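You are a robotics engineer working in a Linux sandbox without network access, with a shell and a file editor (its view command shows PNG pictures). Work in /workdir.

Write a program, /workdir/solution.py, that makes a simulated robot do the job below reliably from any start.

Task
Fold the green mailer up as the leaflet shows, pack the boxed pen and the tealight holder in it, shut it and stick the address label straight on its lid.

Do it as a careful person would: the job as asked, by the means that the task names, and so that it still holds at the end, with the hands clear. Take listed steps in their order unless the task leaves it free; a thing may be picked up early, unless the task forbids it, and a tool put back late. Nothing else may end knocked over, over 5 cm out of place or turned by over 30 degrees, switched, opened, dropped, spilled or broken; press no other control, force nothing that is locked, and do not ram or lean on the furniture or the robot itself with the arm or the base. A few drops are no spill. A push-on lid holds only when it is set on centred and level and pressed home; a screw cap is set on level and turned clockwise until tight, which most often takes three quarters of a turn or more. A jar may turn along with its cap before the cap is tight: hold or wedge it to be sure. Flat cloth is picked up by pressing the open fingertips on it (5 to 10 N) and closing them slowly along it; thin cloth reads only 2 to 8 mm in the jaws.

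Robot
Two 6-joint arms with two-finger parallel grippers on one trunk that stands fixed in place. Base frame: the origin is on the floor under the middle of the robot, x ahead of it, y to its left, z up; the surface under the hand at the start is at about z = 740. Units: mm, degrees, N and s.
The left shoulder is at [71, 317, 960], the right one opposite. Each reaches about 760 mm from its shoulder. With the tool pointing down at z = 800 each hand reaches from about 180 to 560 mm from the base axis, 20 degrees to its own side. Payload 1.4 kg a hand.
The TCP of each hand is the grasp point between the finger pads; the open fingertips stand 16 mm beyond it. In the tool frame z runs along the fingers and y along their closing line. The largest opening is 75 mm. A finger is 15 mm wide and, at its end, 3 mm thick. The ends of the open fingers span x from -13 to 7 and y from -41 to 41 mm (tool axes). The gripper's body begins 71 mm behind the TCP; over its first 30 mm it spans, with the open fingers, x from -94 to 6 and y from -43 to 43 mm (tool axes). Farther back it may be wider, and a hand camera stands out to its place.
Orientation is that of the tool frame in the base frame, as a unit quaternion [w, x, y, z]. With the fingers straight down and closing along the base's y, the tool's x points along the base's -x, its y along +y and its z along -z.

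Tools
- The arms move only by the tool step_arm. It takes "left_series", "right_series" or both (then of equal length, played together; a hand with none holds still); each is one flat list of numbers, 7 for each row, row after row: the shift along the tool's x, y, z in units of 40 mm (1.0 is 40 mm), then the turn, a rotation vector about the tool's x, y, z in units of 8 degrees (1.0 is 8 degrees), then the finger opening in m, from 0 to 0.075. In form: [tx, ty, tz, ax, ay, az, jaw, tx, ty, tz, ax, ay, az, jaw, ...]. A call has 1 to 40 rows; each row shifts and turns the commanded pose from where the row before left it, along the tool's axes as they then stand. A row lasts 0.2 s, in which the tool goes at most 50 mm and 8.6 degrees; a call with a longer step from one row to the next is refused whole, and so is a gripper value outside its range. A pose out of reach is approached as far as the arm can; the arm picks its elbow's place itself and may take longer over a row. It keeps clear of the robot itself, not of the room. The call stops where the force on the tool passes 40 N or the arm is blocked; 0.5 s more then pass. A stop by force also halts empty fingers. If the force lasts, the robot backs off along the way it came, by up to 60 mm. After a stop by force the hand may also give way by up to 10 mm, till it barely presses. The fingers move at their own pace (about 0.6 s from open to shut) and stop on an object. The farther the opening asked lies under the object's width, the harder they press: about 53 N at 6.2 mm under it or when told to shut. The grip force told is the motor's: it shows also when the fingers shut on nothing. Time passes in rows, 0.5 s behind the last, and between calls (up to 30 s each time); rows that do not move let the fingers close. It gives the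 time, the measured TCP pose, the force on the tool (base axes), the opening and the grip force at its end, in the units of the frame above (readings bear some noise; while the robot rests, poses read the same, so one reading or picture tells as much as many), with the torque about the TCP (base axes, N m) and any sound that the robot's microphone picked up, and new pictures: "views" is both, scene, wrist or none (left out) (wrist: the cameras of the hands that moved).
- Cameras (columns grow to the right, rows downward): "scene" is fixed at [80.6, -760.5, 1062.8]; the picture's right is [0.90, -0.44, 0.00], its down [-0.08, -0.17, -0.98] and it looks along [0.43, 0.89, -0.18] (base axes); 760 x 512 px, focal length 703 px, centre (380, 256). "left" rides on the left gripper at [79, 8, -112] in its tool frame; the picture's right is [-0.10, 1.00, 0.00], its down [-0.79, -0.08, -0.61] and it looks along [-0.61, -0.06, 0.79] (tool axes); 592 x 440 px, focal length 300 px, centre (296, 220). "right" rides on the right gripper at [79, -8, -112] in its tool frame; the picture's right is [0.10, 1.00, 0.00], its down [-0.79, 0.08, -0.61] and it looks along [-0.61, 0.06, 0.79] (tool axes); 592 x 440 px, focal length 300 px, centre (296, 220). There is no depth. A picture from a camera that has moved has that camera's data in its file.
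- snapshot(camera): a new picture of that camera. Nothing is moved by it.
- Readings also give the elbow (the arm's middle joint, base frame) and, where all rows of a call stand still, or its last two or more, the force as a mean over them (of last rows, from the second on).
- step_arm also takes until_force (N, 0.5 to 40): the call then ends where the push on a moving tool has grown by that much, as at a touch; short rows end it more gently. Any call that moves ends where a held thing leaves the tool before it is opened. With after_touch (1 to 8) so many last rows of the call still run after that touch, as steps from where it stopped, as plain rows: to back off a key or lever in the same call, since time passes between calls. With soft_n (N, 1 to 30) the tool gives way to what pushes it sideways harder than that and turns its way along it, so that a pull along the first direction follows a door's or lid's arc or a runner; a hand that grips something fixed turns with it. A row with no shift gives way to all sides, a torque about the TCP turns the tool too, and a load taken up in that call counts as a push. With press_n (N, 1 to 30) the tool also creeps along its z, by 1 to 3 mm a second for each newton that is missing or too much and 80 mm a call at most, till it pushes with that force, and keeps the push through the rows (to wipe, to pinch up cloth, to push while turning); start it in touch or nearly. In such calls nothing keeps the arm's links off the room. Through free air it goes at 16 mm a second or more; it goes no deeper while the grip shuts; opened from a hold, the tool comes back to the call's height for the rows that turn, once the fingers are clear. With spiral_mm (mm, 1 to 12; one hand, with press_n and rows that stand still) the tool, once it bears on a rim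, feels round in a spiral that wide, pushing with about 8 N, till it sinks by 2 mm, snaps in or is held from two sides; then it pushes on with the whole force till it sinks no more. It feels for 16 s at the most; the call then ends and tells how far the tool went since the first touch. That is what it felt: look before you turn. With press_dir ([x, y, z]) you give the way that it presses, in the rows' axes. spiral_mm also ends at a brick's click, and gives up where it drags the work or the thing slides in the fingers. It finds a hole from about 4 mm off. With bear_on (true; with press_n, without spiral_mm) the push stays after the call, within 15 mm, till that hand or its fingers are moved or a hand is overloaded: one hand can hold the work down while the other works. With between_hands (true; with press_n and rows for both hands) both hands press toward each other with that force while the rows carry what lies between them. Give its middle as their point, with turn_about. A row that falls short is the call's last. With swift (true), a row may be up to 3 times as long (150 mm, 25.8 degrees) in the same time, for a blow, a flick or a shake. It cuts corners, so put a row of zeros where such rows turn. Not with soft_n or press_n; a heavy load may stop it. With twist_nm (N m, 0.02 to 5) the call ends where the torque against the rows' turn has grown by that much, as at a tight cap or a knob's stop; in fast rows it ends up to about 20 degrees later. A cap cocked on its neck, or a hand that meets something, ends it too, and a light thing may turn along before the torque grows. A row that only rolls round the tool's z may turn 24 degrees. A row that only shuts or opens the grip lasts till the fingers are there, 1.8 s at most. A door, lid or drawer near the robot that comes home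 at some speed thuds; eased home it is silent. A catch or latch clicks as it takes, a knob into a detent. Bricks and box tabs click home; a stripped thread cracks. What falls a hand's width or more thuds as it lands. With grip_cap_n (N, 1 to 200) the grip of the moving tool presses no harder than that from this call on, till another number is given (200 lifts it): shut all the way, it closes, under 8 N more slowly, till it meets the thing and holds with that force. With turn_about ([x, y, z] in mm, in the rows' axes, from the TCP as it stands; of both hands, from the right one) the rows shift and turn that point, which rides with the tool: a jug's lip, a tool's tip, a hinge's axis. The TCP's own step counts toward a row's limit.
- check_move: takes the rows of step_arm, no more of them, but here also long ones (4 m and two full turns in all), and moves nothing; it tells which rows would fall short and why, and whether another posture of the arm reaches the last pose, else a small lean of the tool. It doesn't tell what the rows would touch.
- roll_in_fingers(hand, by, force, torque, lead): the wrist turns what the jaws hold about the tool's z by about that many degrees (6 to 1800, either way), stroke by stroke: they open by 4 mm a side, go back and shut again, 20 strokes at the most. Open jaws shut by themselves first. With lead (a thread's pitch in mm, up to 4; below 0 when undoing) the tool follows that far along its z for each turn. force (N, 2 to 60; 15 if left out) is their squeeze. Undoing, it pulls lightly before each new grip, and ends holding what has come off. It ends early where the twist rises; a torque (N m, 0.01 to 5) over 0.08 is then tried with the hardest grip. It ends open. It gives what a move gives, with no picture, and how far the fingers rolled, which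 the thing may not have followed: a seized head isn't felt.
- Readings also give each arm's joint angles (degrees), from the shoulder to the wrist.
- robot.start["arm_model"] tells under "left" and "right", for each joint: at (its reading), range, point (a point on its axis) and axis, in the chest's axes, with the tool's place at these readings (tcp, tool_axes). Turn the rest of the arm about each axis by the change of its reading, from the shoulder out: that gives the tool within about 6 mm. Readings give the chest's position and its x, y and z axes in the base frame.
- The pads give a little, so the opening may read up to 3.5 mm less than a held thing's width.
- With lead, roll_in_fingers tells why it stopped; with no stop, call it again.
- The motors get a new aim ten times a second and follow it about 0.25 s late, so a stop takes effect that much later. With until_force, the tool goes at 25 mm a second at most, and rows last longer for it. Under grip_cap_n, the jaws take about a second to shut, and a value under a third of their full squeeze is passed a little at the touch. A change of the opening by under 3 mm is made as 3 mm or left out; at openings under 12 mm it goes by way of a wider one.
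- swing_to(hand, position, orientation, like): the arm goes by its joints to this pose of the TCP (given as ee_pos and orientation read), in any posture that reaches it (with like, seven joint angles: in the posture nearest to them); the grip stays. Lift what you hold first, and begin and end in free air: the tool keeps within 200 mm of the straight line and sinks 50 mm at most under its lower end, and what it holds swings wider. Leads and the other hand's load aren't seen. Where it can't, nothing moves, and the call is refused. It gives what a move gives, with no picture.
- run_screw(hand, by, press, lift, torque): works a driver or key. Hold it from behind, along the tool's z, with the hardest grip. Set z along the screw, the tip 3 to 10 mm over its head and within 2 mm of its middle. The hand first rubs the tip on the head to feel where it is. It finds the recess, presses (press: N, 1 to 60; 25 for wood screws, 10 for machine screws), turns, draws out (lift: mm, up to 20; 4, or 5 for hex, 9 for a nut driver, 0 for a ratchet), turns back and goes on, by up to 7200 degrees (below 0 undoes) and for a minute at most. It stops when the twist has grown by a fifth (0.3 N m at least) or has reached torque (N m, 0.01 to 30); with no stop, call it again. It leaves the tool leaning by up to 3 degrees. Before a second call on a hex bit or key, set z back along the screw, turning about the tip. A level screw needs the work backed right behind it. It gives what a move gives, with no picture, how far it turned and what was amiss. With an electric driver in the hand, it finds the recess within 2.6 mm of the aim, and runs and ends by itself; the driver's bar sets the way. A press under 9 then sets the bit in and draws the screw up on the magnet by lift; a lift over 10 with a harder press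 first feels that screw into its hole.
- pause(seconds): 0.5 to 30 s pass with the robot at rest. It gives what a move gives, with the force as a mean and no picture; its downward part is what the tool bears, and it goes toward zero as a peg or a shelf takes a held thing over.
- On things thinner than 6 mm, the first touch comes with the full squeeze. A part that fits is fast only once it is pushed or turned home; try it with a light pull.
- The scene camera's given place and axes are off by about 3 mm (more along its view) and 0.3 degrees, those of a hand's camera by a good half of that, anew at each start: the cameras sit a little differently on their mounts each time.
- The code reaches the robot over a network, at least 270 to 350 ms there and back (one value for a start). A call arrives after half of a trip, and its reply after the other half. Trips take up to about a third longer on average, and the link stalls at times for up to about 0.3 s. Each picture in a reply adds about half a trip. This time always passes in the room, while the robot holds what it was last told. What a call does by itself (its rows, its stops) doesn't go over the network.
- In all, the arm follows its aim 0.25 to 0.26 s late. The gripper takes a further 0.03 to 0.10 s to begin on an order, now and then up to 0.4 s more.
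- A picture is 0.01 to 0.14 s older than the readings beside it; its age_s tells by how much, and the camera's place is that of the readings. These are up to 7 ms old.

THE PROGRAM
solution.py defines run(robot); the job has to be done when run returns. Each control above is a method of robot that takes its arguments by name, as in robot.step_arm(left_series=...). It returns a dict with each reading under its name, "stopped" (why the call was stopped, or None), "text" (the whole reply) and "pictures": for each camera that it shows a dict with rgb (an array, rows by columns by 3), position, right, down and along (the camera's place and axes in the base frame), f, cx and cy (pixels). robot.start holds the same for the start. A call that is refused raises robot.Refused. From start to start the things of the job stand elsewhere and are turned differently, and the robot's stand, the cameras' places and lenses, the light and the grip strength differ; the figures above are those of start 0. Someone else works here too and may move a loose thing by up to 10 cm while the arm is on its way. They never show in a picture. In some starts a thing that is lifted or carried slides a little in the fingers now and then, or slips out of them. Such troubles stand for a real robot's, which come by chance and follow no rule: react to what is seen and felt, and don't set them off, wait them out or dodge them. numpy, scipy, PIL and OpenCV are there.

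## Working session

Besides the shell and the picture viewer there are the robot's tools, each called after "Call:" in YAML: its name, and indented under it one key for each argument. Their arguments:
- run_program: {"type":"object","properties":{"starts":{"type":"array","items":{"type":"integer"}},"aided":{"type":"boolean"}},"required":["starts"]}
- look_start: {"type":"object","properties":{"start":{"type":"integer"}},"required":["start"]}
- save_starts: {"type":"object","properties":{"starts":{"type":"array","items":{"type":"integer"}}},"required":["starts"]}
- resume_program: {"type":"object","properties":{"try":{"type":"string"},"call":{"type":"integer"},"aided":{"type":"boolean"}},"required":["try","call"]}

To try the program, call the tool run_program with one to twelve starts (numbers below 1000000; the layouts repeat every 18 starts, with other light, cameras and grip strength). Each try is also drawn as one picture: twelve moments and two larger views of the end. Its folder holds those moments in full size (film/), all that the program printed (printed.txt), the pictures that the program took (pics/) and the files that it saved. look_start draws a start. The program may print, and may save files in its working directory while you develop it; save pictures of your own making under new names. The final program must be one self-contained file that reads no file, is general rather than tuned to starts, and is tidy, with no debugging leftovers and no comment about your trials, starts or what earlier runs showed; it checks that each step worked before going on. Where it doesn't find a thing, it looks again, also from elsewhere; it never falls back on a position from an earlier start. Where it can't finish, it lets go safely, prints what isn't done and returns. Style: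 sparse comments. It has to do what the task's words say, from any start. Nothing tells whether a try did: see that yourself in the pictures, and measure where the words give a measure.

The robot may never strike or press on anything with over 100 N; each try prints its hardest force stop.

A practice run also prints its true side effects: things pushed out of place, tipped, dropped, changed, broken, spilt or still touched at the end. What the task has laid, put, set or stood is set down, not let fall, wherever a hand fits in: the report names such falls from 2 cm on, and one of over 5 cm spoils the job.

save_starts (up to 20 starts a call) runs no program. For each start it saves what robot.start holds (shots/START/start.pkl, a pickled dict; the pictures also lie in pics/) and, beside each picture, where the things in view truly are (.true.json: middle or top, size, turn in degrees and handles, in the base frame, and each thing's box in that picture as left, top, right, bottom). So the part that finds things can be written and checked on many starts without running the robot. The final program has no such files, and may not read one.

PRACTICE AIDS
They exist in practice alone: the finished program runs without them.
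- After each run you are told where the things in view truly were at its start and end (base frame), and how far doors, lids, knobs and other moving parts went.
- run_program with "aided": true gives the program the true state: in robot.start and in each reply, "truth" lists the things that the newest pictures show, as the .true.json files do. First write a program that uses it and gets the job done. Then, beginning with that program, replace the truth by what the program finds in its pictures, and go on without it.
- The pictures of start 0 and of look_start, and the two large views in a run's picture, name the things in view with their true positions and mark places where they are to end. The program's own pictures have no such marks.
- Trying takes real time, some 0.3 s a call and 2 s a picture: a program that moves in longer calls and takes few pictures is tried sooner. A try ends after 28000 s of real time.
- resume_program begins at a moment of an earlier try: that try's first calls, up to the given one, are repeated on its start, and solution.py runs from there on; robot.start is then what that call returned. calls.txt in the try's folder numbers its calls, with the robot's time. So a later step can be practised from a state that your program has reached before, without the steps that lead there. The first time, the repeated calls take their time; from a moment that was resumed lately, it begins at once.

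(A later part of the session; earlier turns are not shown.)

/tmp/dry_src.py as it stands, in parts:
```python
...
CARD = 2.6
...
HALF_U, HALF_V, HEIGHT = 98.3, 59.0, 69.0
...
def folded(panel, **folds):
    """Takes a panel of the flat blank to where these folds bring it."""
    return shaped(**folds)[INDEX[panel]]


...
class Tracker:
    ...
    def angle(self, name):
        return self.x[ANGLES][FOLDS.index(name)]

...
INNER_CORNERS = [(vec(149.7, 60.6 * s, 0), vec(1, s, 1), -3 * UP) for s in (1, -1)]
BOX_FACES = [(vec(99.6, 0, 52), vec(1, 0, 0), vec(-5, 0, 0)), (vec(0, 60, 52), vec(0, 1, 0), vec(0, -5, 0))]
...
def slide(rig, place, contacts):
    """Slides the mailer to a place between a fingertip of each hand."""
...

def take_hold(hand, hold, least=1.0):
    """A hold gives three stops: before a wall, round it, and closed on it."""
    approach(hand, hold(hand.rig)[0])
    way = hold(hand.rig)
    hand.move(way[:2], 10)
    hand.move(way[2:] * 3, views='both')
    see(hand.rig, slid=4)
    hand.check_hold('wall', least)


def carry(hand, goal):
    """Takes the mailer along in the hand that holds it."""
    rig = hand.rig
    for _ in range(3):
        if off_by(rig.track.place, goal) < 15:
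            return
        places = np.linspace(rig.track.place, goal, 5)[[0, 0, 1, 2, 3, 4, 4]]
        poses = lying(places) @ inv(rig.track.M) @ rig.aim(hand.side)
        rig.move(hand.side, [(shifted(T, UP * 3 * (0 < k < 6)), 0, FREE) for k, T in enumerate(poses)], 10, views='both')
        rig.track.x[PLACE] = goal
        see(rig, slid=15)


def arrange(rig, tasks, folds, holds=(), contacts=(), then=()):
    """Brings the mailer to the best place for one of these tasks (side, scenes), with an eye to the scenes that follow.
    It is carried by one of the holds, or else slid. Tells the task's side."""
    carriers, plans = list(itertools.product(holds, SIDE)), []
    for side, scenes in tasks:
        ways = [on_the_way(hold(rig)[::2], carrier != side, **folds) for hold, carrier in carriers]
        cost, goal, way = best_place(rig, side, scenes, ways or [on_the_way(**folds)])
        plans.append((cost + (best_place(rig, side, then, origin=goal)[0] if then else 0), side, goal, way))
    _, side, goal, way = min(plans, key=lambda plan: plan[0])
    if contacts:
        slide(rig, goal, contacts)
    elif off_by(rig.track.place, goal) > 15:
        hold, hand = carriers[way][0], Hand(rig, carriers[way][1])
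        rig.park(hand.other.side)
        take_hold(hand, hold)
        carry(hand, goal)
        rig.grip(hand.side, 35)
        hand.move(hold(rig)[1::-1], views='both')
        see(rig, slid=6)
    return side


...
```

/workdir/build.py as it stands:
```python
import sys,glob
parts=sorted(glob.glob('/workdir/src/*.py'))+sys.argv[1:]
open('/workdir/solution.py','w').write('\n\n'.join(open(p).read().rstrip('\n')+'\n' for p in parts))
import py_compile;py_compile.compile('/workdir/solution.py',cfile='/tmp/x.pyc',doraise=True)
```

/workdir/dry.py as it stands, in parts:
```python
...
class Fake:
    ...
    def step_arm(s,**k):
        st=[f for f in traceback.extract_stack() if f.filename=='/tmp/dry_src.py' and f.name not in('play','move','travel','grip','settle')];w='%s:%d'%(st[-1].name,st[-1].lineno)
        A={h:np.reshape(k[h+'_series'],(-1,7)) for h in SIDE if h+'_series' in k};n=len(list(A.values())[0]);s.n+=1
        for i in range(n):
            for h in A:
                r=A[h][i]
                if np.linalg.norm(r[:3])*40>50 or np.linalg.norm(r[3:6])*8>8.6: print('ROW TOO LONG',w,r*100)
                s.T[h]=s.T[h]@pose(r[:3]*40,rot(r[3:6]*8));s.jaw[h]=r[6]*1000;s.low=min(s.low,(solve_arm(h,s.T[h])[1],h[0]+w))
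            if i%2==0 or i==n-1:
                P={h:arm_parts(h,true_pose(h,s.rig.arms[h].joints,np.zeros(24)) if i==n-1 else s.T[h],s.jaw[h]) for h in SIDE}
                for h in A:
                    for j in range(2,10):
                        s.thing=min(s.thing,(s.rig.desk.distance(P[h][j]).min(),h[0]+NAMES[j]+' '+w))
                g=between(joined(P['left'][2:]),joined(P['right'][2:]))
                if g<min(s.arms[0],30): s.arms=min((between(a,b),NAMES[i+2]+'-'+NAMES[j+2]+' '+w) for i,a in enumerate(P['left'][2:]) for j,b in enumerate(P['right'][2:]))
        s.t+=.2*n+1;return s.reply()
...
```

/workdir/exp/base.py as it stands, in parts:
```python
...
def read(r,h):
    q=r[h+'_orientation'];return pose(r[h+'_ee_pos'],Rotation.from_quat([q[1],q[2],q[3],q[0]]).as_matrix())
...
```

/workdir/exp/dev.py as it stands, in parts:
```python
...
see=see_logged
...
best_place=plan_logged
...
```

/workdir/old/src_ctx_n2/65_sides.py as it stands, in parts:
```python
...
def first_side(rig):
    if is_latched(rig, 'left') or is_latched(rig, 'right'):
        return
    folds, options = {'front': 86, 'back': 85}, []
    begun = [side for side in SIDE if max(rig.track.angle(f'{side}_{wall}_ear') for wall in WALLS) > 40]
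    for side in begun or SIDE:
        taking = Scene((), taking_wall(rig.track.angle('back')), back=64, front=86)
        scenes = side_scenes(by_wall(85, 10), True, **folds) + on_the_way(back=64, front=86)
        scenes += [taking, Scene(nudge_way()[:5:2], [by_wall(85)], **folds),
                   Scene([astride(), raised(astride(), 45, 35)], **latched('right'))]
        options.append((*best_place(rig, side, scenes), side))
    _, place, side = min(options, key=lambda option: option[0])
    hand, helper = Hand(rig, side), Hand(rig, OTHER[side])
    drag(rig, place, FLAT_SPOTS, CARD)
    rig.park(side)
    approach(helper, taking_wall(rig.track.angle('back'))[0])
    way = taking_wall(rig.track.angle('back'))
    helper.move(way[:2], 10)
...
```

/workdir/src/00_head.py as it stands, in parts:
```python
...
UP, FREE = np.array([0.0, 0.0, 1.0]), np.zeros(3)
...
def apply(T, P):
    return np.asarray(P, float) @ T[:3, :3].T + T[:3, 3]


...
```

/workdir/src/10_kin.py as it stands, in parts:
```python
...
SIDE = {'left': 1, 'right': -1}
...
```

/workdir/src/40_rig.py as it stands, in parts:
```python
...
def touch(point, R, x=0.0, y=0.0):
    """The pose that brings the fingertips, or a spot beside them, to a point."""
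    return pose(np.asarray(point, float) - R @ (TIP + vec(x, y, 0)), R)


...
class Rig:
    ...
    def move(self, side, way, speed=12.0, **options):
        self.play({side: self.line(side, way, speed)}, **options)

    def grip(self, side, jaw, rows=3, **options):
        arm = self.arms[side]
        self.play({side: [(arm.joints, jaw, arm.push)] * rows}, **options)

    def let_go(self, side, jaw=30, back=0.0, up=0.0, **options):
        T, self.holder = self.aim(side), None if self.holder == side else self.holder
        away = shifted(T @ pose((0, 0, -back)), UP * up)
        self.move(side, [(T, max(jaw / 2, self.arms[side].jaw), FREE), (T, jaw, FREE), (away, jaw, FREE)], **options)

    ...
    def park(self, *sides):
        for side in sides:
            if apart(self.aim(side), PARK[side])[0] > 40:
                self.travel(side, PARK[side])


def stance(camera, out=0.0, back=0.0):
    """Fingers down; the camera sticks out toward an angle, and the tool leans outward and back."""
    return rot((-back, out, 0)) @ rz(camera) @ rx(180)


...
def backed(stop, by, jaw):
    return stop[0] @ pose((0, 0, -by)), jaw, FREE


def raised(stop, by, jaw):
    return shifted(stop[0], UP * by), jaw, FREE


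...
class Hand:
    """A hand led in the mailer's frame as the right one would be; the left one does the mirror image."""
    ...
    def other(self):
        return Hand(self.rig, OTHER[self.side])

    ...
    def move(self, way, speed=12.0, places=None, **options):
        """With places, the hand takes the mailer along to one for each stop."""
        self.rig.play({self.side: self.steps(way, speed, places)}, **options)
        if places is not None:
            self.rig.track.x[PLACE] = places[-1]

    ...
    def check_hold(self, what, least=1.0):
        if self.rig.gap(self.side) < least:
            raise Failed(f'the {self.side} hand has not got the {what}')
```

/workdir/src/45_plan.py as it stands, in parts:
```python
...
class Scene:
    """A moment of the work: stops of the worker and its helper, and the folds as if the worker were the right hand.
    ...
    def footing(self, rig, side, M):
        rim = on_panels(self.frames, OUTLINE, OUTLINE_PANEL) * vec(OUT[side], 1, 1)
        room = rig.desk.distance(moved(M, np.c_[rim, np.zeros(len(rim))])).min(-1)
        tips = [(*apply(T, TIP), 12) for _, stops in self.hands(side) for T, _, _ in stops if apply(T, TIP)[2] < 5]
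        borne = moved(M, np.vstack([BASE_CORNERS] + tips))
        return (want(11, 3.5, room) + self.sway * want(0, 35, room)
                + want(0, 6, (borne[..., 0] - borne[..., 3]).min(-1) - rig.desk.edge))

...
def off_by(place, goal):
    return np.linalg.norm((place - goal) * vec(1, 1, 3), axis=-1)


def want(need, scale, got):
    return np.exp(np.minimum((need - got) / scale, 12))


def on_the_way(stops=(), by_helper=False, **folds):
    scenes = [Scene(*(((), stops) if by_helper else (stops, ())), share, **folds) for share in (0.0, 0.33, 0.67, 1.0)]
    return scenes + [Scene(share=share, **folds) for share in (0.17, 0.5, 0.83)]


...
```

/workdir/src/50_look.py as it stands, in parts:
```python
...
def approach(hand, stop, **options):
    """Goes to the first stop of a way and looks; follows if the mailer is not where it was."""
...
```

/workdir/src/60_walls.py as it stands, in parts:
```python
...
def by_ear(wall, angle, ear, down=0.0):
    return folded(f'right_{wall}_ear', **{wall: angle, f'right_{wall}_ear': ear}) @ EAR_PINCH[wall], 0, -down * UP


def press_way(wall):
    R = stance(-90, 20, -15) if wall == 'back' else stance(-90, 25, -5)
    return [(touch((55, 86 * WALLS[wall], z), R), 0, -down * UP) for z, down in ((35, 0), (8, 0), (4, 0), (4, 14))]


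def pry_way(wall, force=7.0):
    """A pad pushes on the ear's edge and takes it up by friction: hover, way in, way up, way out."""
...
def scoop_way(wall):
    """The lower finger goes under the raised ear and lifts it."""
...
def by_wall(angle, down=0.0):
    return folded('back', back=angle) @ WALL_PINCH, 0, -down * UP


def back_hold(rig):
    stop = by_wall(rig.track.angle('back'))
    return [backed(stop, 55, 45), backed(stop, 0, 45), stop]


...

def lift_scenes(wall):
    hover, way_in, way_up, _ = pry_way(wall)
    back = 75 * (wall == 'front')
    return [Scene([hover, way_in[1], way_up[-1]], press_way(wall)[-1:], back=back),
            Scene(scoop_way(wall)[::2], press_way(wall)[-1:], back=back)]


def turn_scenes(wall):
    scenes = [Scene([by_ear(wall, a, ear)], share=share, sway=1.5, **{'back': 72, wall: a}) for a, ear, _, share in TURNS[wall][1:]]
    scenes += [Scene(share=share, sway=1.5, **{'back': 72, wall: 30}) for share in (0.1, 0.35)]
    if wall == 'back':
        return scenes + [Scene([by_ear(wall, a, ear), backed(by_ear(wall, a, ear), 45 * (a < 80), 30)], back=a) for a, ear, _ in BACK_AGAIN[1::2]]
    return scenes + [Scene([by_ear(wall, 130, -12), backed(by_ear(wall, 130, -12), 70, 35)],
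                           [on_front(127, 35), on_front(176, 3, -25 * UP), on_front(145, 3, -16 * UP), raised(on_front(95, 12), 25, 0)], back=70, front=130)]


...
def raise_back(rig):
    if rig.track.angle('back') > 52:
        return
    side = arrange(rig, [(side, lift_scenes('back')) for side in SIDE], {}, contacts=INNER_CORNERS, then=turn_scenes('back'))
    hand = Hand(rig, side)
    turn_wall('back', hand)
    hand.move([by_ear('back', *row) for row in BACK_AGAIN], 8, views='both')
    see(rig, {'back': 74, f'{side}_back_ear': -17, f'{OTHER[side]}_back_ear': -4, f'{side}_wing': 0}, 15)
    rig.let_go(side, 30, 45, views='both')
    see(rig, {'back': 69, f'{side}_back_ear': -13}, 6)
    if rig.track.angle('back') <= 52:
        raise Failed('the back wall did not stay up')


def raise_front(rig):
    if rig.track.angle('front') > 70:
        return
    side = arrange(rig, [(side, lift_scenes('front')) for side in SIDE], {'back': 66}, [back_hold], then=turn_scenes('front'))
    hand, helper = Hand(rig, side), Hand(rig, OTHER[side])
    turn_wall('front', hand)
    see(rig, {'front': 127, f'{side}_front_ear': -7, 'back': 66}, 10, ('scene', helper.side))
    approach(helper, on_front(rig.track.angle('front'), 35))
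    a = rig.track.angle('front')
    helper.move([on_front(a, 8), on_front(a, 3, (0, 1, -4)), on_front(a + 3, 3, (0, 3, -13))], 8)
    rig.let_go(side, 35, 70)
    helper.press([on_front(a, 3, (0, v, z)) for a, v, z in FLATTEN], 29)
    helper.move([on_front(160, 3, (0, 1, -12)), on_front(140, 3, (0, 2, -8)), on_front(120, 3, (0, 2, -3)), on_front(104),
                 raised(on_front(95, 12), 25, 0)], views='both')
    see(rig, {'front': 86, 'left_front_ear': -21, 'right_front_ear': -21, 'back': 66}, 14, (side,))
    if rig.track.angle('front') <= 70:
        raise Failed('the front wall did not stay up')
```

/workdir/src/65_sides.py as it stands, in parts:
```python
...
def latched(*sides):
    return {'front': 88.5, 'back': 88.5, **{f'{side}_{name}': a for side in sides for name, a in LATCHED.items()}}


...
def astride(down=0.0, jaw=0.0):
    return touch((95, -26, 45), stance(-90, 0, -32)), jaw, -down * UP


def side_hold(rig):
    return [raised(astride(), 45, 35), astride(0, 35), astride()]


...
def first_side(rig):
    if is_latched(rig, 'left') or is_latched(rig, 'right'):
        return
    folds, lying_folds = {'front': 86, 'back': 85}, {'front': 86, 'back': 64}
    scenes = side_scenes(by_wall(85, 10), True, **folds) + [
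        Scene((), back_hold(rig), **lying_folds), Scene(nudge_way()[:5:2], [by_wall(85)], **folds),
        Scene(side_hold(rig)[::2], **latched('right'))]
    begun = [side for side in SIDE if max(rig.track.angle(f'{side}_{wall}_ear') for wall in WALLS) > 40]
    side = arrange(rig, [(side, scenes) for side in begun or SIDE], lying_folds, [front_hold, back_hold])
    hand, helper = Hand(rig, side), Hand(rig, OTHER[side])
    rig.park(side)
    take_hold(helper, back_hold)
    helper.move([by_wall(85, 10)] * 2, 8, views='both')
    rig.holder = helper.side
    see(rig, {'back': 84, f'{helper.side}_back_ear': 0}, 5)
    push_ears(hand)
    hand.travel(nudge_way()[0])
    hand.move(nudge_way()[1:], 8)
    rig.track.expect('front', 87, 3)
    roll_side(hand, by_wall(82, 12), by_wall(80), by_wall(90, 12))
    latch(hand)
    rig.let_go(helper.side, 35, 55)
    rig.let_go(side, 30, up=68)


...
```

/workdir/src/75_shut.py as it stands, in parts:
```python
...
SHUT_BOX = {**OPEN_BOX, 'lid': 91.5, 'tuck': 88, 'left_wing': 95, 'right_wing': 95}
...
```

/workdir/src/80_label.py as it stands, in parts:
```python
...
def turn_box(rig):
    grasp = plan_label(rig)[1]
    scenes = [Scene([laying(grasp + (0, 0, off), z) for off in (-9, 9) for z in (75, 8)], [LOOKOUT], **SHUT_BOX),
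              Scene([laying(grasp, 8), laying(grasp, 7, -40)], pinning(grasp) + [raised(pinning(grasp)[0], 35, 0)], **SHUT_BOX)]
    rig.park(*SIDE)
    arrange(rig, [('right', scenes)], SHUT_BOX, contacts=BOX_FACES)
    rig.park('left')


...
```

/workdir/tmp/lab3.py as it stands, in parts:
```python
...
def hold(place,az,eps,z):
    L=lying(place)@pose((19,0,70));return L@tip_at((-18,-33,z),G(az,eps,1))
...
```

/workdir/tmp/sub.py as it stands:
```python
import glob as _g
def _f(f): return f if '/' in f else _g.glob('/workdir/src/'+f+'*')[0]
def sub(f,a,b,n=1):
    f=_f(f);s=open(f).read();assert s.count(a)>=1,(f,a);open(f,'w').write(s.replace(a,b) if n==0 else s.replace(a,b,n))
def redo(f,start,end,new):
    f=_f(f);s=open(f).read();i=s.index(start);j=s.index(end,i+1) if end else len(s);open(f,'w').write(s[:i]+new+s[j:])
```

```bash
cd /workdir && cat > /tmp/e.py <<'EOF'
exec(open('tmp/sub.py').read())
redo('55_','def take_hold(','def carry(','''def take_hold(hand, hold, least=1.0):
    """A hold gives three stops: before a wall, round it, and closed on it."""
    approach(hand, hold(hand)[0])
    way = hold(hand)
    hand.move(way[:2], 10)
    hand.move(way[2:] * 3, views='both')
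    see(hand.rig, slid=4)
    hand.check_hold('wall', least)


''')
redo('55_','def arrange(',None,'''def plan(rig, tasks, folds, carriers=(), then=()):
    """The best of these tasks (side, scenes), with an eye to the scenes that follow: its side, its place,
    and the best of the carriers (hold, hand) to take the mailer there."""
    plans = []
    for side, scenes in tasks:
        ways = [on_the_way(hold(hand)[::2], hand.side != side, **folds) for hold, hand in carriers]
        cost, goal, way = best_place(rig, side, scenes, ways or [on_the_way(**folds)])
        plans.append((cost + (best_place(rig, side, then, origin=goal)[0] if then else 0), side, goal, carriers and carriers[way]))
    return min(plans, key=lambda option: option[0])[1:]


def arrange(rig, tasks, folds, holds, then=()):
    """Carries the mailer to the best place for one of these tasks, and tells the task's side."""
    side, goal, (hold, hand) = plan(rig, tasks, folds, [(hold, Hand(rig, side)) for hold in holds for side in SIDE], then)
    if off_by(rig.track.place, goal) > 15:
        rig.park(hand.other.side)
        take_hold(hand, hold)
        carry(hand, goal)
        rig.grip(hand.side, 35)
        hand.move(hold(hand)[1::-1], views='both')
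        see(rig, slid=6)
    return side
''')
sub('45_','''        return (want(11, 3.5, room) + self.sway * want(0, 35, room)
                + want(0, 6, (borne[..., 0] - borne[..., 3]).min(-1) - rig.desk.edge))''','''        return bool(self.share) * (want(11, 3.5, room) + self.sway * want(0, 35, room)
                                   + want(0, 6, (borne[..., 0] - borne[..., 3]).min(-1) - rig.desk.edge))''')
redo('60_','def back_hold(','def lift_scenes','''def back_hold(hand):
    stop = by_wall(hand.rig.track.angle('back'))
    return [backed(stop, 55, 45), backed(stop, 0, 45), stop]


def ear_hold(hand):
    stop = by_ear('back', hand.rig.track.angle('back'), hand.rig.track.angle(hand.side + '_back_ear'))
    return [backed(stop, 45, 35), backed(stop, 0, 35), stop]


def front_hold(hand):
    wall = folded('front', front=hand.rig.track.angle('front'))
    stop = touch(apply(wall, (45, -HALF_V - 35, CARD / 2)), stance(0, 20)), 0, FREE
    return [raised(stop, 55, 35), raised(stop, 0, 35), stop]


''')
redo('60_','def lift_scenes(','def turn_scenes','''def lifting(wall):
    hover, way_in, way_up, _ = pry_way(wall)
    back = 75 * (wall == 'front')
    scenes = [Scene([hover, way_in[1], way_up[-1]], press_way(wall)[-1:], back=back),
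              Scene(scoop_way(wall)[::2], press_way(wall)[-1:], back=back)]
    return [(side, scenes) for side in SIDE]


''')
sub('60_',"""    side = arrange(rig, [(side, lift_scenes('back')) for side in SIDE], {}, contacts=INNER_CORNERS, then=turn_scenes('back'))
""","""    side, place, _ = plan(rig, lifting('back'), {}, then=turn_scenes('back'))
    slide(rig, place, INNER_CORNERS)
""")
sub('60_',"""    rig.let_go(side, 30, 45, views='both')
    see(rig, {'back': 69""","""    carry(hand, plan(rig, lifting('front'), {'back': 72}, [(ear_hold, hand)], turn_scenes('front'))[1])
    rig.let_go(side, 30, 45, views='both')
    see(rig, {'back': 69""")
sub('60_',"arrange(rig, [(side, lift_scenes('front')) for side in SIDE], {'back': 66}, [back_hold], then=turn_scenes('front'))","arrange(rig, lifting('front'), {'back': 66}, [ear_hold, back_hold], turn_scenes('front'))")
sub('65_','def side_hold(rig):','def side_hold(hand):')
sub('65_',"Scene((), back_hold(rig), **lying_folds)","Scene((), back_hold(Hand(rig, 'left')), **lying_folds)")
sub('65_',"Scene(side_hold(rig)[::2], **latched('right'))","Scene([astride(), raised(astride(), 45, 35)], **latched('right'))")
sub('80_',"""    arrange(rig, [('right', scenes)], SHUT_BOX, contacts=BOX_FACES)
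""","""    slide(rig, plan(rig, [('right', scenes)], SHUT_BOX)[1], BOX_FACES)
""")
EOF
python3 /tmp/e.py && python3 build.py exp/dev.py && (python3 dry.py -v 0 1 2 5 8 > /tmp/d1.txt 2>&1 & python3 dry.py -v 11 13 15 17 > /tmp/d2.txt 2>&1; wait; cat /tmp/d1.txt /tmp/d2.txt | grep -v '^ *$' | grep -A1 -E '^start|wall|FAIL|thing|ik|arms|Error' | grep -v -E '^--|tealight|hands' | cut -c1-260 | head -150)
```

```text
start 0 [387. 110. -75.] edge 276.0
   back wall [534. -34. -60.] ik 8 lapproach:1316  
         L7[380.  53. -68.] L7[494. 114. -42.] R9[ 366.  100. -102.] R9[ 493.   73. -148.] L7[494. 114. -42.] L16[534. -34. -60.]t4=3 L10[387. 160. -72.] R16[440. 120. -55.]t1=4 r5=4 R23[386. 127. -72.]r5=7 r8=7
   front wall [387. 160. -72.] thing -14 rcam approach:1316  
         L6[stay]w0  L10[387. 160. -72.] R17[440. 126. -55.]w0 r0=3 t3=3 R23[386. 127. -72.]r5=7 r8=7 L10[387. 160. -72.]
   first side wall [366. 146. -72.] ik 4 lapproach:1316 thing -1 rbody roll_side:1718  
         L31[394.  66. -85.]w0 r0=3 r1=3 r3=3 r5=4 r6=4 R24[366. 146. -72.]w0 r0=4 a1=4 r6=4
   second side wall [420.  46. -95.]  
         L5[420.  46. -95.]
start 1 [298. -50. -93.] edge 156.0
   back wall [460.  13. -68.] thing 2 lcam turn_wall:1575  
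         L4[293.  -7. -72.] L9[407. -94. -68.] R5[ 273.  -13. -102.] R13[ 460.   13. -120.]f0=4 L9[407. -94. -68.] L38[ 487. -100.  -75.]f0=3 f1=3 t1=14 r5=8 f5=3 L13[393.  -6. -98.] R11[460.  13. -68.] R13[467. -34. -92.]r5=3 r8=3
   front wall [467. -34. -92.] thing 6 rcam approach:1316  
         L51[ 480. -100.  -78.]w0 t1=16 r5=20 L13[393.  -7. -98.] R4[stay]w0  R13[467. -34. -92.]r5=3 r8=3 R13[467. -34. -92.]r5=3 r8=3
   first side wall [427. -47. -98.]  
         L14[427. -47. -98.]w1  R34[420.  -7. -90.]w1 t2=11 r5=6 r6=3
   second side wall [420.  73. -80.] thing 5 rmotor approach:1316  
         R9[420.  73. -80.]r0=3
start 2 [482. 130. -61.] edge 324.0
   back wall [534. -20. -62.] ik 3 lapproach:1316 thing -1 lcam carry:1415  
         L27[413.  40. -68.]r0=5 f0=3 r1=8 f1=3 f5=3 L8[500.  93. -45.] R63[ 393.   80. -102.]r0=3 f0=5 r1=23 f1=5 t1=10 f4=3 f5=5 f7=5 R10[ 520.   60. -145.] L8[500.  93. -45.] L17[534. -20. -62.]t4=3 L16[427. 160. -72.]f0=3 R12[447. 114. -55.]r0=3 R26[407. 1
   front wall [427. 160. -72.]  
         L5[stay]w0  L16[427. 160. -72.]f0=3 R18[447. 113. -55.]w0 r0=3 t1=3 t3=5 R26[407. 113. -75.]r5=7 r8=7 L16[427. 160. -72.]f0=3
   first side wall [413.  60. -88.] ik 4 rapproach:1316 thing -6 rlink2 roll_side:1723  
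         L36[413.  60. -88.]w0 r0=4 r1=3 r2=3 t2=4 r3=3 r4=3 r5=4 r6=4 R48[407. 140. -78.]w0 r0=9 a1=6 t2=3 r5=3 t5=7 r6=7
   second side wall [433. 146. -82.] ik 5 rpush_ears:1707 thing -0 rbody roll_side:1718  
         R27[433. 146. -82.]r0=8 a1=9
start 5 [396.  44. -21.] edge 186.0
   back wall [ 447.  113. -128.] thing -5 rcam slide:1391  
         L5[300.   0. -65.] L23[400.  20. -52.]r2=3 R8[273.  60. -92.] R12[ 473.   53. -142.] R12[ 473.   53. -142.] L6[ 447.  113. -128.] L11[366.  20. -95.] R72[ 513.  133. -122.]r0=21 t1=25 t3=3 t4=17 R61[446.  60. -80.]r3=7 r4=10 r5=3 t5=3 r8=16 t8=8
   front wall [366.  20. -95.] thing 5 lcam take_ear:1557  
         L2[stay]w0  L11[366.  20. -95.] R48[ 520.  126. -122.]w1 r0=21 t1=6 t4=6 t5=10 R60[446.  60. -80.]r3=7 r4=9 r5=3 t5=3 r8=16 t8=8 L11[366.  20. -95.]
   first side wall [313. 113. -65.] ik 7 lapproach:1316 thing 3 rbody roll_side:1718  
         L25[400.  40. -88.]w0 r0=3 r6=3 R19[313. 113. -65.]w1 
   second side wall [453.  -6. -92.]  
         L17[453.  -6. -92.]t5=9
start 8 [339.   6. -57.] edge 156.0
   back wall [447.  13. -68.]  
         L0[stay] L8[400. -80. -68.] R4[ 266.   -6. -102.] R7[ 474.   94. -122.] L8[400. -80. -68.] L31[ 487. -147.  -75.]r0=6 t1=14 r5=3 L11[373.  27. -95.] R6[447.  13. -68.] R8[387. -13. -85.]
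   front wall [387. -13. -85.]  
         L35[487. -94. -75.]w0 t1=14 f4=4 r5=5 L9[380.  40. -92.] R1[stay]w0  R8[387. -13. -85.] R8[387. -13. -85.]
   first side wall [420. -47. -98.]  
         L14[420. -47. -98.]w1  R15[414.  67. -80.]w0 
   second side wall [486. -73. -95.] thing -10 rbody push_ears:1706  
         R7[486. -73. -95.]
   label [360.  74.   8.] arms 18 body-body approach:1316  
   label down [360.  74.   8.]  
start 11 [ 396. -167.  -57.] edge 186.0
   back wall [447. -47. -48.]  
         L4[ 340. -146.  -55.] L6[ 427. -147.  -60.] R6[ 293.  -40. -108.] R41[287. 127. -92.]f7=25 L6[ 427. -147.  -60.] L212[ 480. -166.  -78.]r0=14 t1=16 t3=3 t4=148 r5=13 t5=13 L18[333.  94. -80.] R5[447. -47. -48.] R8[367. -46. -88.]
   front wall [367. -46. -88.]  
         L187[ 507. -160.  -60.]w0 r0=87 t1=45 f4=4 t5=29 f8=12 L24[340. 114. -80.]r0=4 r1=3 R1[stay]w0  R8[367. -46. -88.] R8[367. -46. -88.]
   first side wall [327. 126. -68.]  
         L15[ 340.  -94. -108.]w0  R11[327. 126. -68.]w1 
   second side wall [ 420. -146. -100.] ik 4 lpark:1086  
         L33[ 420. -146. -100.]r0=8 a1=6 f11=3
start 13 [ 318. -145.  -64.] edge 180.0
   back wall [420.   7. -38.] thing -1 lcam carry:1415  
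         L4[ 306. -173.  -62.] L7[ 420. -207.  -55.] R5[ 293. -100. -112.] R32[ 447. -126. -142.]f1=7 r2=3 t11=3 L7[ 420. -207.  -55.] L201[ 500. -153.  -75.]r0=21 t3=4 t4=148 r5=12 t5=3 L67[ 380. -147. -110.]f0=6 f1=3 r3=5 r4=14 r5=7 f6=3 r8=13 t8=6 R17[420. 
   front wall [ 360. -120.  -85.] ik 3 rlet_go:1015 thing 3 lcam approach:1316  
         L298[ 486. -167.  -78.]w0 r0=23 t1=5 t3=122 t4=122 r5=12 t5=6 L55[ 380. -146. -110.]r3=4 r4=13 r5=7 r8=13 t8=6 R8[stay]w0  R31[ 360. -120.  -85.]f1=3 r8=13 R31[ 360. -120.  -85.]f1=3 r8=13
   first side wall [ 347. -134. -110.] ik 4 rpark:1086  
         L16[ 347. -134. -110.]w0  R159[ 373. -126. -100.]w0 r0=6 r1=7 r2=6 t2=67 r3=7 r4=6 t4=5 r5=16 r6=11 t7=13
   second side wall [413. -87. -90.] ik 4 rpark:1086  
         R4[413. -87. -90.]
   label [347.  40.   5.] thing 3 rbody take_label:2165 arms 18 body-body approach:1316  
   label down [347.  40.   5.]  
start 15 [ 403.   55. -123.] edge 180.0
   back wall [ 460.   20. -120.]  
         L5[273. -54. -85.] L8[460. -60. -55.] R4[ 347.   40. -122.] R8[ 460.   20. -120.] R8[ 460.   20. -120.] L0[stay] L8[380.  -7. -98.] R8[ 527.   67. -115.] R13[380. -13. -82.]
   front wall [380.  -7. -98.]  
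         L0[stay]w0  L8[380.  -7. -98.] R10[ 520.   53. -112.]w1  R12[380.  -7. -82.] L8[380.  -7. -98.]
   first side wall [320. 107. -68.] ik 5 lapproach:1316  
         L14[420. -47. -98.]w1  R14[320. 107. -68.]w1 
   second side wall [434. -20. -95.]  
         L18[434. -20. -95.]t5=10
start 17 [ 444.   53. -103.] edge 324.0
   back wall [ 447.   53. -132.] thing 5 rlink2 take_ear:1557  
         L9[420. -14. -68.] L6[520.  46. -38.] R9[ 427.   53. -112.] R6[ 513.   27. -148.] R6[ 513.   27. -148.] L5[ 447.   53. -132.] L11[413.  33. -90.] R29[ 527.  106. -122.]r0=9 f0=3 f1=3 t4=3 f5=3 R126[407.  40. -78.]f0=25 f1=11 f6=25 f7=25 r8=11 t8=13
   front wall [413.  33. -90.]  
         L1[stay]w0  L11[413.  33. -90.] R27[ 527.  100. -125.]w1 r0=8 t1=5 t4=3 R117[407.  46. -78.]f0=25 f1=12 r4=3 f6=25 f7=25 r8=10 t8=4 L11[413.  33. -90.]
   first side wall [413.  33. -90.]  
         L19[407.  20. -90.]w0 r6=3 R28[407.  73. -78.]w0 r0=4 t2=3
   second side wall [433.  87. -82.] thing 2 rbody roll_side:1718  
         R11[433.  87. -82.]
```

```bash
cd /workdir && sed -i "s/w='%s:%d'%(st\[-1\].name,st\[-1\].lineno)/st=[f for f in st if f.name!='approach'];w='%s:%d'%(st[-1].name,st[-1].lineno)/; s/h\[0\]+NAMES\[j\]+' '+w))/h[0]+NAMES[j]+' '+w+str(P[h][j][s.rig.desk.distance(P[h][j]).argmin(),:3])+'row%d\/%d'%(i,n)))/" dry.py && (python3 dry.py 0 > /tmp/d1.txt 2>&1 & python3 dry.py 8 > /tmp/d2.txt 2>&1; wait; cat /tmp/d1.txt /tmp/d2.txt); grep -n "approach(" solution.py | head -30 | cut -c1-110
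```

```text
start 0 [387. 110. -75.] edge 276.0
   back wall [534. -34. -60.] ik 8 ltake_ear:1556 
   front wall [387. 160. -72.] thing -14 rcam take_ear:1550[ 423. -233.  821.]row0/24 
   first side wall [366. 146. -72.] ik 4 ltake_hold:1399 thing -1 rbody roll_side:1718[ 465. -197.  826.]row0/5 
   calls 216 t 621 cpu 87
start 8 [339.   6. -57.] edge 156.0
   second side wall [486. -73. -95.] thing -10 rbody push_ears:1706[ 333. -322.  813.]row4/6 
   label [360.  74.   8.] arms 18 body-body stick_label:2193 
   calls 210 t 604 cpu 84
1312:def approach(hand, stop, **options):
1399:    approach(hand, hold(hand)[0])
1542:    approach(helper, press_way(wall)[0])
1550:        approach(hand, hover)
1556:    approach(hand, way[0])
1603:    approach(helper, on_front(rig.track.angle('front'), 35))
1704:            approach(hand, ear_way(wall, rig.track.angle(wall), rig.track.angle(ear))[0])
1715:    approach(hand, rolling(0, 34, 25))
1914:    approach(hand, over_box(thing, R, 107), pace=0.6, watch=True)
2032:    approach(tucker, at_wing(False, 170, 15, 30))
2055:    approach(tucker, at_tuck(0, 75, 0, 25))
2080:    approach(hand, on_lid(rig.track.angle('lid'), 25))
2193:    approach(left, LOOKOUT)
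```

Call:
run_program:
  starts: [0,1,2,4,5,8,11,13,15,17]
  aided: true

```text
start 0: the program ran to its end; ended at 1042 s after 317 calls; force stops 0; side effects: none; picture: runs/093_start0/film.png
truly, at the start (base frame, mm): green mailer middle [391.0, 113.0, 741.0], turned -75.0 degrees; boxed pen middle [478.0, 519.0, 758.0], turned 28.0 degrees; green mailer inside top [395.0, 114.0, 743.0], turned -75.0 degrees; tealight holder middle [536.0, 447.0, 759.0], turned 26.0 degrees; address label middle [386.0, -282.0, 815.0], turned -76.0 degrees; green mailer right front ear middle [334.0, -28.0, 741.0], turned to -0.0 degrees (shut 90.0, open 0.0); green mailer front wall middle [301.0, 88.0, 741.0], turned to -0.0 degrees (shut 90.0, open 0.0); green mailer right outer wall middle [426.0, -16.0, 741.0], turned to -0.0 degrees (shut 90.0, open 0.0); green mailer right wall top middle [436.0, -52.0, 741.0], turned to 0.0 degrees (shut 90.0, open 0.0); green mailer right inner wall middle [446.0, -88.0, 741.0], turned to 0.0 degrees (shut 90.0, open 0.0); green mailer left front ear middle [270.0, 206.0, 741.0], turned to -0.0 degrees (shut 90.0, open 0.0); green mailer right back ear middle [512.0, 20.0, 741.0], turned to 0.0 degrees (shut 90.0, open 0.0); green mailer back wall middle [482.0, 137.0, 741.0], turned to -0.0 degrees (shut 90.0, open 0.0); green mailer left outer wall middle [356.0, 241.0, 741.0], turned to -0.0 degrees (shut 90.0, open 0.0); green mailer left wall top middle [346.0, 278.0, 741.0], turned to 0.0 degrees (shut 90.0, open 0.0); label feeder middle [425.0, -272.0, 777.0], turned -76.0 degrees
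truly, at the end (base frame, mm): green mailer middle [431.0, 83.0, 741.0], turned -27.0 degrees; address label middle [445.0, 75.0, 810.0], turned -26.0 degrees; label feeder middle [425.0, -272.0, 777.0], turned -76.0 degrees; green mailer left wall top middle [346.0, 127.0, 811.0], turned to 86.9 degrees (shut 90.0, open 0.0); green mailer left outer wall middle [343.0, 128.0, 776.0], turned to 89.6 degrees (shut 90.0, open 0.0); green mailer left inner wall middle [350.0, 125.0, 777.0], turned to 92.5 degrees (shut 90.0, open 0.0); green mailer back wall middle [458.0, 135.0, 776.0], turned to 91.0 degrees (shut 90.0, open 0.0); order board middle [501.0, 474.0, 744.0], turned 26.0 degrees; green mailer lid middle [431.0, 83.0, 808.0], turned to 91.3 degrees (shut 90.0, open 0.0); green mailer tuck flap middle [405.0, 33.0, 775.0], turned to 88.3 degrees (shut 90.0, open 0.0); green mailer front wall middle [404.0, 30.0, 776.0], turned to 89.4 degrees (shut 90.0, open 0.0); green mailer right front ear middle [482.0, -39.0, 774.0], turned to -76.2 degrees (shut 90.0, open 0.0); green mailer right wall top middle [515.0, 39.0, 811.0], turned to 80.7 degrees (shut 90.0, open 0.0); green mailer right lid wing middle [508.0, 44.0, 782.0], turned to 92.3 degrees (shut 90.0, open 0.0); green mailer right inner wall middle [512.0, 41.0, 778.0], turned to 98.6 degrees (shut 90.0, open 0.0); green mailer right outer wall middle [518.0, 38.0, 776.0], turned to 89.7 degrees (shut 90.0, open 0.0)
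truly, parts that move: green mailer right front ear turns from 90 (shut) to 0 (open) degrees: -0 at the start, -140 to 0.2 on the way, -76.2 at the end; green mailer front wall turns from 90 (shut) to 0 (open) degrees: -0 at the start, -0 to 159.3 on the way, 89.4 at the end; green mailer right outer wall turns from 90 (shut) to 0 (open) degrees: -0 at the start, -0.4 to 92.2 on the way, 89.7 at the end; green mailer right wall top turns from 90 (shut) to 0 (open) degrees: 0 at the start, 0 to 99.8 on the way, 80.7 at the end; green mailer right inner wall turns from 90 (shut) to 0 (open) degrees: 0 at the start, -0.1 to 109.8 on the way, 98.6 at the end; green mailer left front ear turns from 90 (shut) to 0 (open) degrees: -0 at the start, -60.9 to 172 on the way, 89.5 at the end; green mailer right back ear turns from 90 (shut) to 0 (open) degrees: 0 at the start, -3.7 to 172 on the way, 89.5 at the end; green mailer back wall turns from 90 (shut) to 0 (open) degrees: -0 at the start, -0 to 141.3 on the way, 91 at the end
Trouble: the right arm does not reach there
Trouble: the right arm does not reach there
calls 26 53 85 156 193 219 235 271 284 311 316 317

start 1: the program ran to its end; ended at 570 s after 161 calls; force stops 0; side effects: none; picture: runs/093_start1/film.png
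truly, at the start (base frame, mm): green mailer middle [294.0, -56.0, 741.0], turned -93.0 degrees; boxed pen middle [269.0, 392.0, 758.0], turned 54.0 degrees; green mailer inside top [298.0, -57.0, 743.0], turned -93.0 degrees; tealight holder middle [353.0, 352.0, 759.0], turned 52.0 degrees; address label middle [275.0, -364.0, 815.0], turned -118.0 degrees; green mailer left inner wall middle [303.0, 151.0, 741.0], turned to 0.0 degrees (shut 90.0, open 0.0); green mailer left wall top middle [301.0, 114.0, 741.0], turned to 0.0 degrees (shut 90.0, open 0.0); green mailer left outer wall middle [300.0, 76.0, 741.0], turned to -0.0 degrees (shut 90.0, open 0.0); green mailer front wall middle [201.0, -52.0, 741.0], turned to 0.0 degrees (shut 90.0, open 0.0); green mailer left back ear middle [391.0, 61.0, 741.0], turned to 0.0 degrees (shut 90.0, open 0.0); green mailer right outer wall middle [288.0, -189.0, 741.0], turned to -0.0 degrees (shut 90.0, open 0.0); green mailer right front ear middle [196.0, -173.0, 741.0], turned to -0.0 degrees (shut 90.0, open 0.0); green mailer back wall middle [387.0, -61.0, 741.0], turned to -0.0 degrees (shut 90.0, open 0.0); green mailer right wall top middle [286.0, -227.0, 741.0], turned to 0.0 degrees (shut 90.0, open 0.0); green mailer left front ear middle [207.0, 69.0, 741.0], turned to -0.0 degrees (shut 90.0, open 0.0); green mailer right back ear middle [380.0, -182.0, 741.0], turned to 0.0 degrees (shut 90.0, open 0.0)
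truly, at the end (base frame, mm): green mailer middle [416.0, -69.0, 741.0], turned -104.0 degrees; boxed pen middle [269.0, 392.0, 758.0], turned 54.0 degrees; green mailer inside top [420.0, -70.0, 743.0], turned -104.0 degrees; tealight holder middle [353.0, 352.0, 759.0], turned 52.0 degrees; address label middle [275.0, -364.0, 815.0], turned -118.0 degrees; label feeder middle [310.0, -383.0, 777.0], turned -118.0 degrees; order board middle [309.0, 361.0, 744.0], turned 52.0 degrees; green mailer right inner wall middle [366.0, -271.0, 742.0], turned to 0.5 degrees (shut 90.0, open 0.0); green mailer right wall top middle [375.0, -234.0, 742.0], turned to 0.6 degrees (shut 90.0, open 0.0); green mailer right front ear middle [321.0, -170.0, 774.0], turned to 0.6 degrees (shut 90.0, open 0.0); green mailer right lid wing middle [489.0, -203.0, 860.0], turned to 1.5 degrees (shut 90.0, open 0.0); green mailer right outer wall middle [384.0, -198.0, 742.0], turned to 0.0 degrees (shut 90.0, open 0.0); green mailer right back ear middle [455.0, -203.0, 773.0], turned to 0.3 degrees (shut 90.0, open 0.0); green mailer left wall top middle [450.0, 70.0, 798.0], turned to 36.7 degrees (shut 90.0, open 0.0); green mailer lid middle [517.0, -94.0, 860.0], turned to -0.2 degrees (shut 90.0, open 0.0); green mailer tuck flap middle [547.0, -101.0, 942.0], turned to -0.0 degrees (shut 90.0, open 0.0)
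truly, parts that move: green mailer left inner wall turns from 90 (shut) to 0 (open) degrees: 0 at the start, -0.1 to 122.7 on the way, 72.8 at the end; green mailer left wall top turns from 90 (shut) to 0 (open) degrees: 0 at the start, 0 to 69.2 on the way, 36.7 at the end; green mailer left outer wall turns from 90 (shut) to 0 (open) degrees: -0 at the start, -1.8 to 92.5 on the way, 50.4 at the end; green mailer front wall turns from 90 (shut) to 0 (open) degrees: 0 at the start, 0 to 128.7 on the way, 75.6 at the end; green mailer left back ear turns from 90 (shut) to 0 (open) degrees: 0 at the start, -35.1 to 166.3 on the way, 85.8 at the end; green mailer right outer wall turns from 90 (shut) to 0 (open) degrees: -0 at the start, -0 to 2.2 on the way, 0 at the end; green mailer right front ear turns from 90 (shut) to 0 (open) degrees: -0 at the start, -14.5 to 40.9 on the way, 0.6 at the end; green mailer back wall turns from 90 (shut) to 0 (open) degrees: -0 at the start, -0 to 142.9 on the way, 69.3 at the end
Trouble: the tabs of the left wall did not click home
Trouble: row 1 steps farther than a row can; nothing moved
Trouble: the right hand has not got the wall
Trouble: the right hand has not got the wall
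ERROR in fold the first side wall @161 Failed() 
calls 25 50 80

start 2: the program ran to its end; ended at 916 s after 297 calls; force stops 0; side effects: none; picture: runs/093_start2/film.png
truly, at the start (base frame, mm): green mailer middle [485.0, 122.0, 741.0], turned -62.0 degrees; boxed pen middle [605.0, 439.0, 758.0], turned -80.0 degrees; green mailer inside top [489.0, 123.0, 743.0], turned -62.0 degrees; tealight holder middle [518.0, 407.0, 759.0], turned -82.0 degrees; address label middle [456.0, -284.0, 815.0], turned -97.0 degrees; green mailer front wall middle [403.0, 77.0, 741.0], turned to 0.0 degrees (shut 90.0, open 0.0); green mailer right front ear middle [462.0, -29.0, 741.0], turned to -0.0 degrees (shut 90.0, open 0.0); green mailer left front ear middle [347.0, 185.0, 741.0], turned to -0.0 degrees (shut 90.0, open 0.0); green mailer right outer wall middle [548.0, 4.0, 741.0], turned to -0.0 degrees (shut 90.0, open 0.0); green mailer right wall top middle [566.0, -29.0, 741.0], turned to 0.0 degrees (shut 90.0, open 0.0); green mailer left inner wall middle [387.0, 305.0, 741.0], turned to 0.0 degrees (shut 90.0, open 0.0); label feeder middle [496.0, -289.0, 777.0], turned -97.0 degrees; green mailer right inner wall middle [584.0, -62.0, 741.0], turned to 0.0 degrees (shut 90.0, open 0.0); green mailer left outer wall middle [422.0, 239.0, 741.0], turned to -0.0 degrees (shut 90.0, open 0.0); green mailer left wall top middle [404.0, 272.0, 741.0], turned to 0.0 degrees (shut 90.0, open 0.0); green mailer back wall middle [568.0, 166.0, 741.0], turned to -0.0 degrees (shut 90.0, open 0.0)
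truly, at the end (base frame, mm): green mailer middle [405.0, 38.0, 741.0], turned -88.0 degrees; boxed pen middle [663.0, 447.0, 756.0], turned -82.0 degrees; green mailer inside top [409.0, 38.0, 743.0], turned -88.0 degrees; tealight holder middle [521.0, 405.0, 759.0], turned -81.0 degrees; address label middle [456.0, -284.0, 815.0], turned -97.0 degrees; green mailer left lid wing middle [461.0, 153.0, 868.0], turned to 1.0 degrees (shut 90.0, open 0.0); green mailer left wall top middle [402.0, 133.0, 811.0], turned to 81.1 degrees (shut 90.0, open 0.0); label feeder middle [496.0, -289.0, 777.0], turned -97.0 degrees; green mailer left outer wall middle [402.0, 136.0, 776.0], turned to 89.7 degrees (shut 90.0, open 0.0); green mailer left inner wall middle [402.0, 129.0, 778.0], turned to 98.2 degrees (shut 90.0, open 0.0); green mailer left back ear middle [435.0, 134.0, 775.0], turned to 89.5 degrees (shut 90.0, open 0.0); green mailer right lid wing middle [470.0, -72.0, 868.0], turned to 1.2 degrees (shut 90.0, open 0.0); green mailer tuck flap middle [467.0, 40.0, 956.0], turned to 0.1 degrees (shut 90.0, open 0.0); green mailer right wall top middle [409.0, -57.0, 811.0], turned to 80.8 degrees (shut 90.0, open 0.0); order board middle [557.0, 431.0, 744.0], turned -81.0 degrees; green mailer lid middle [466.0, 40.0, 868.0], turned to 0.3 degrees (shut 90.0, open 0.0)
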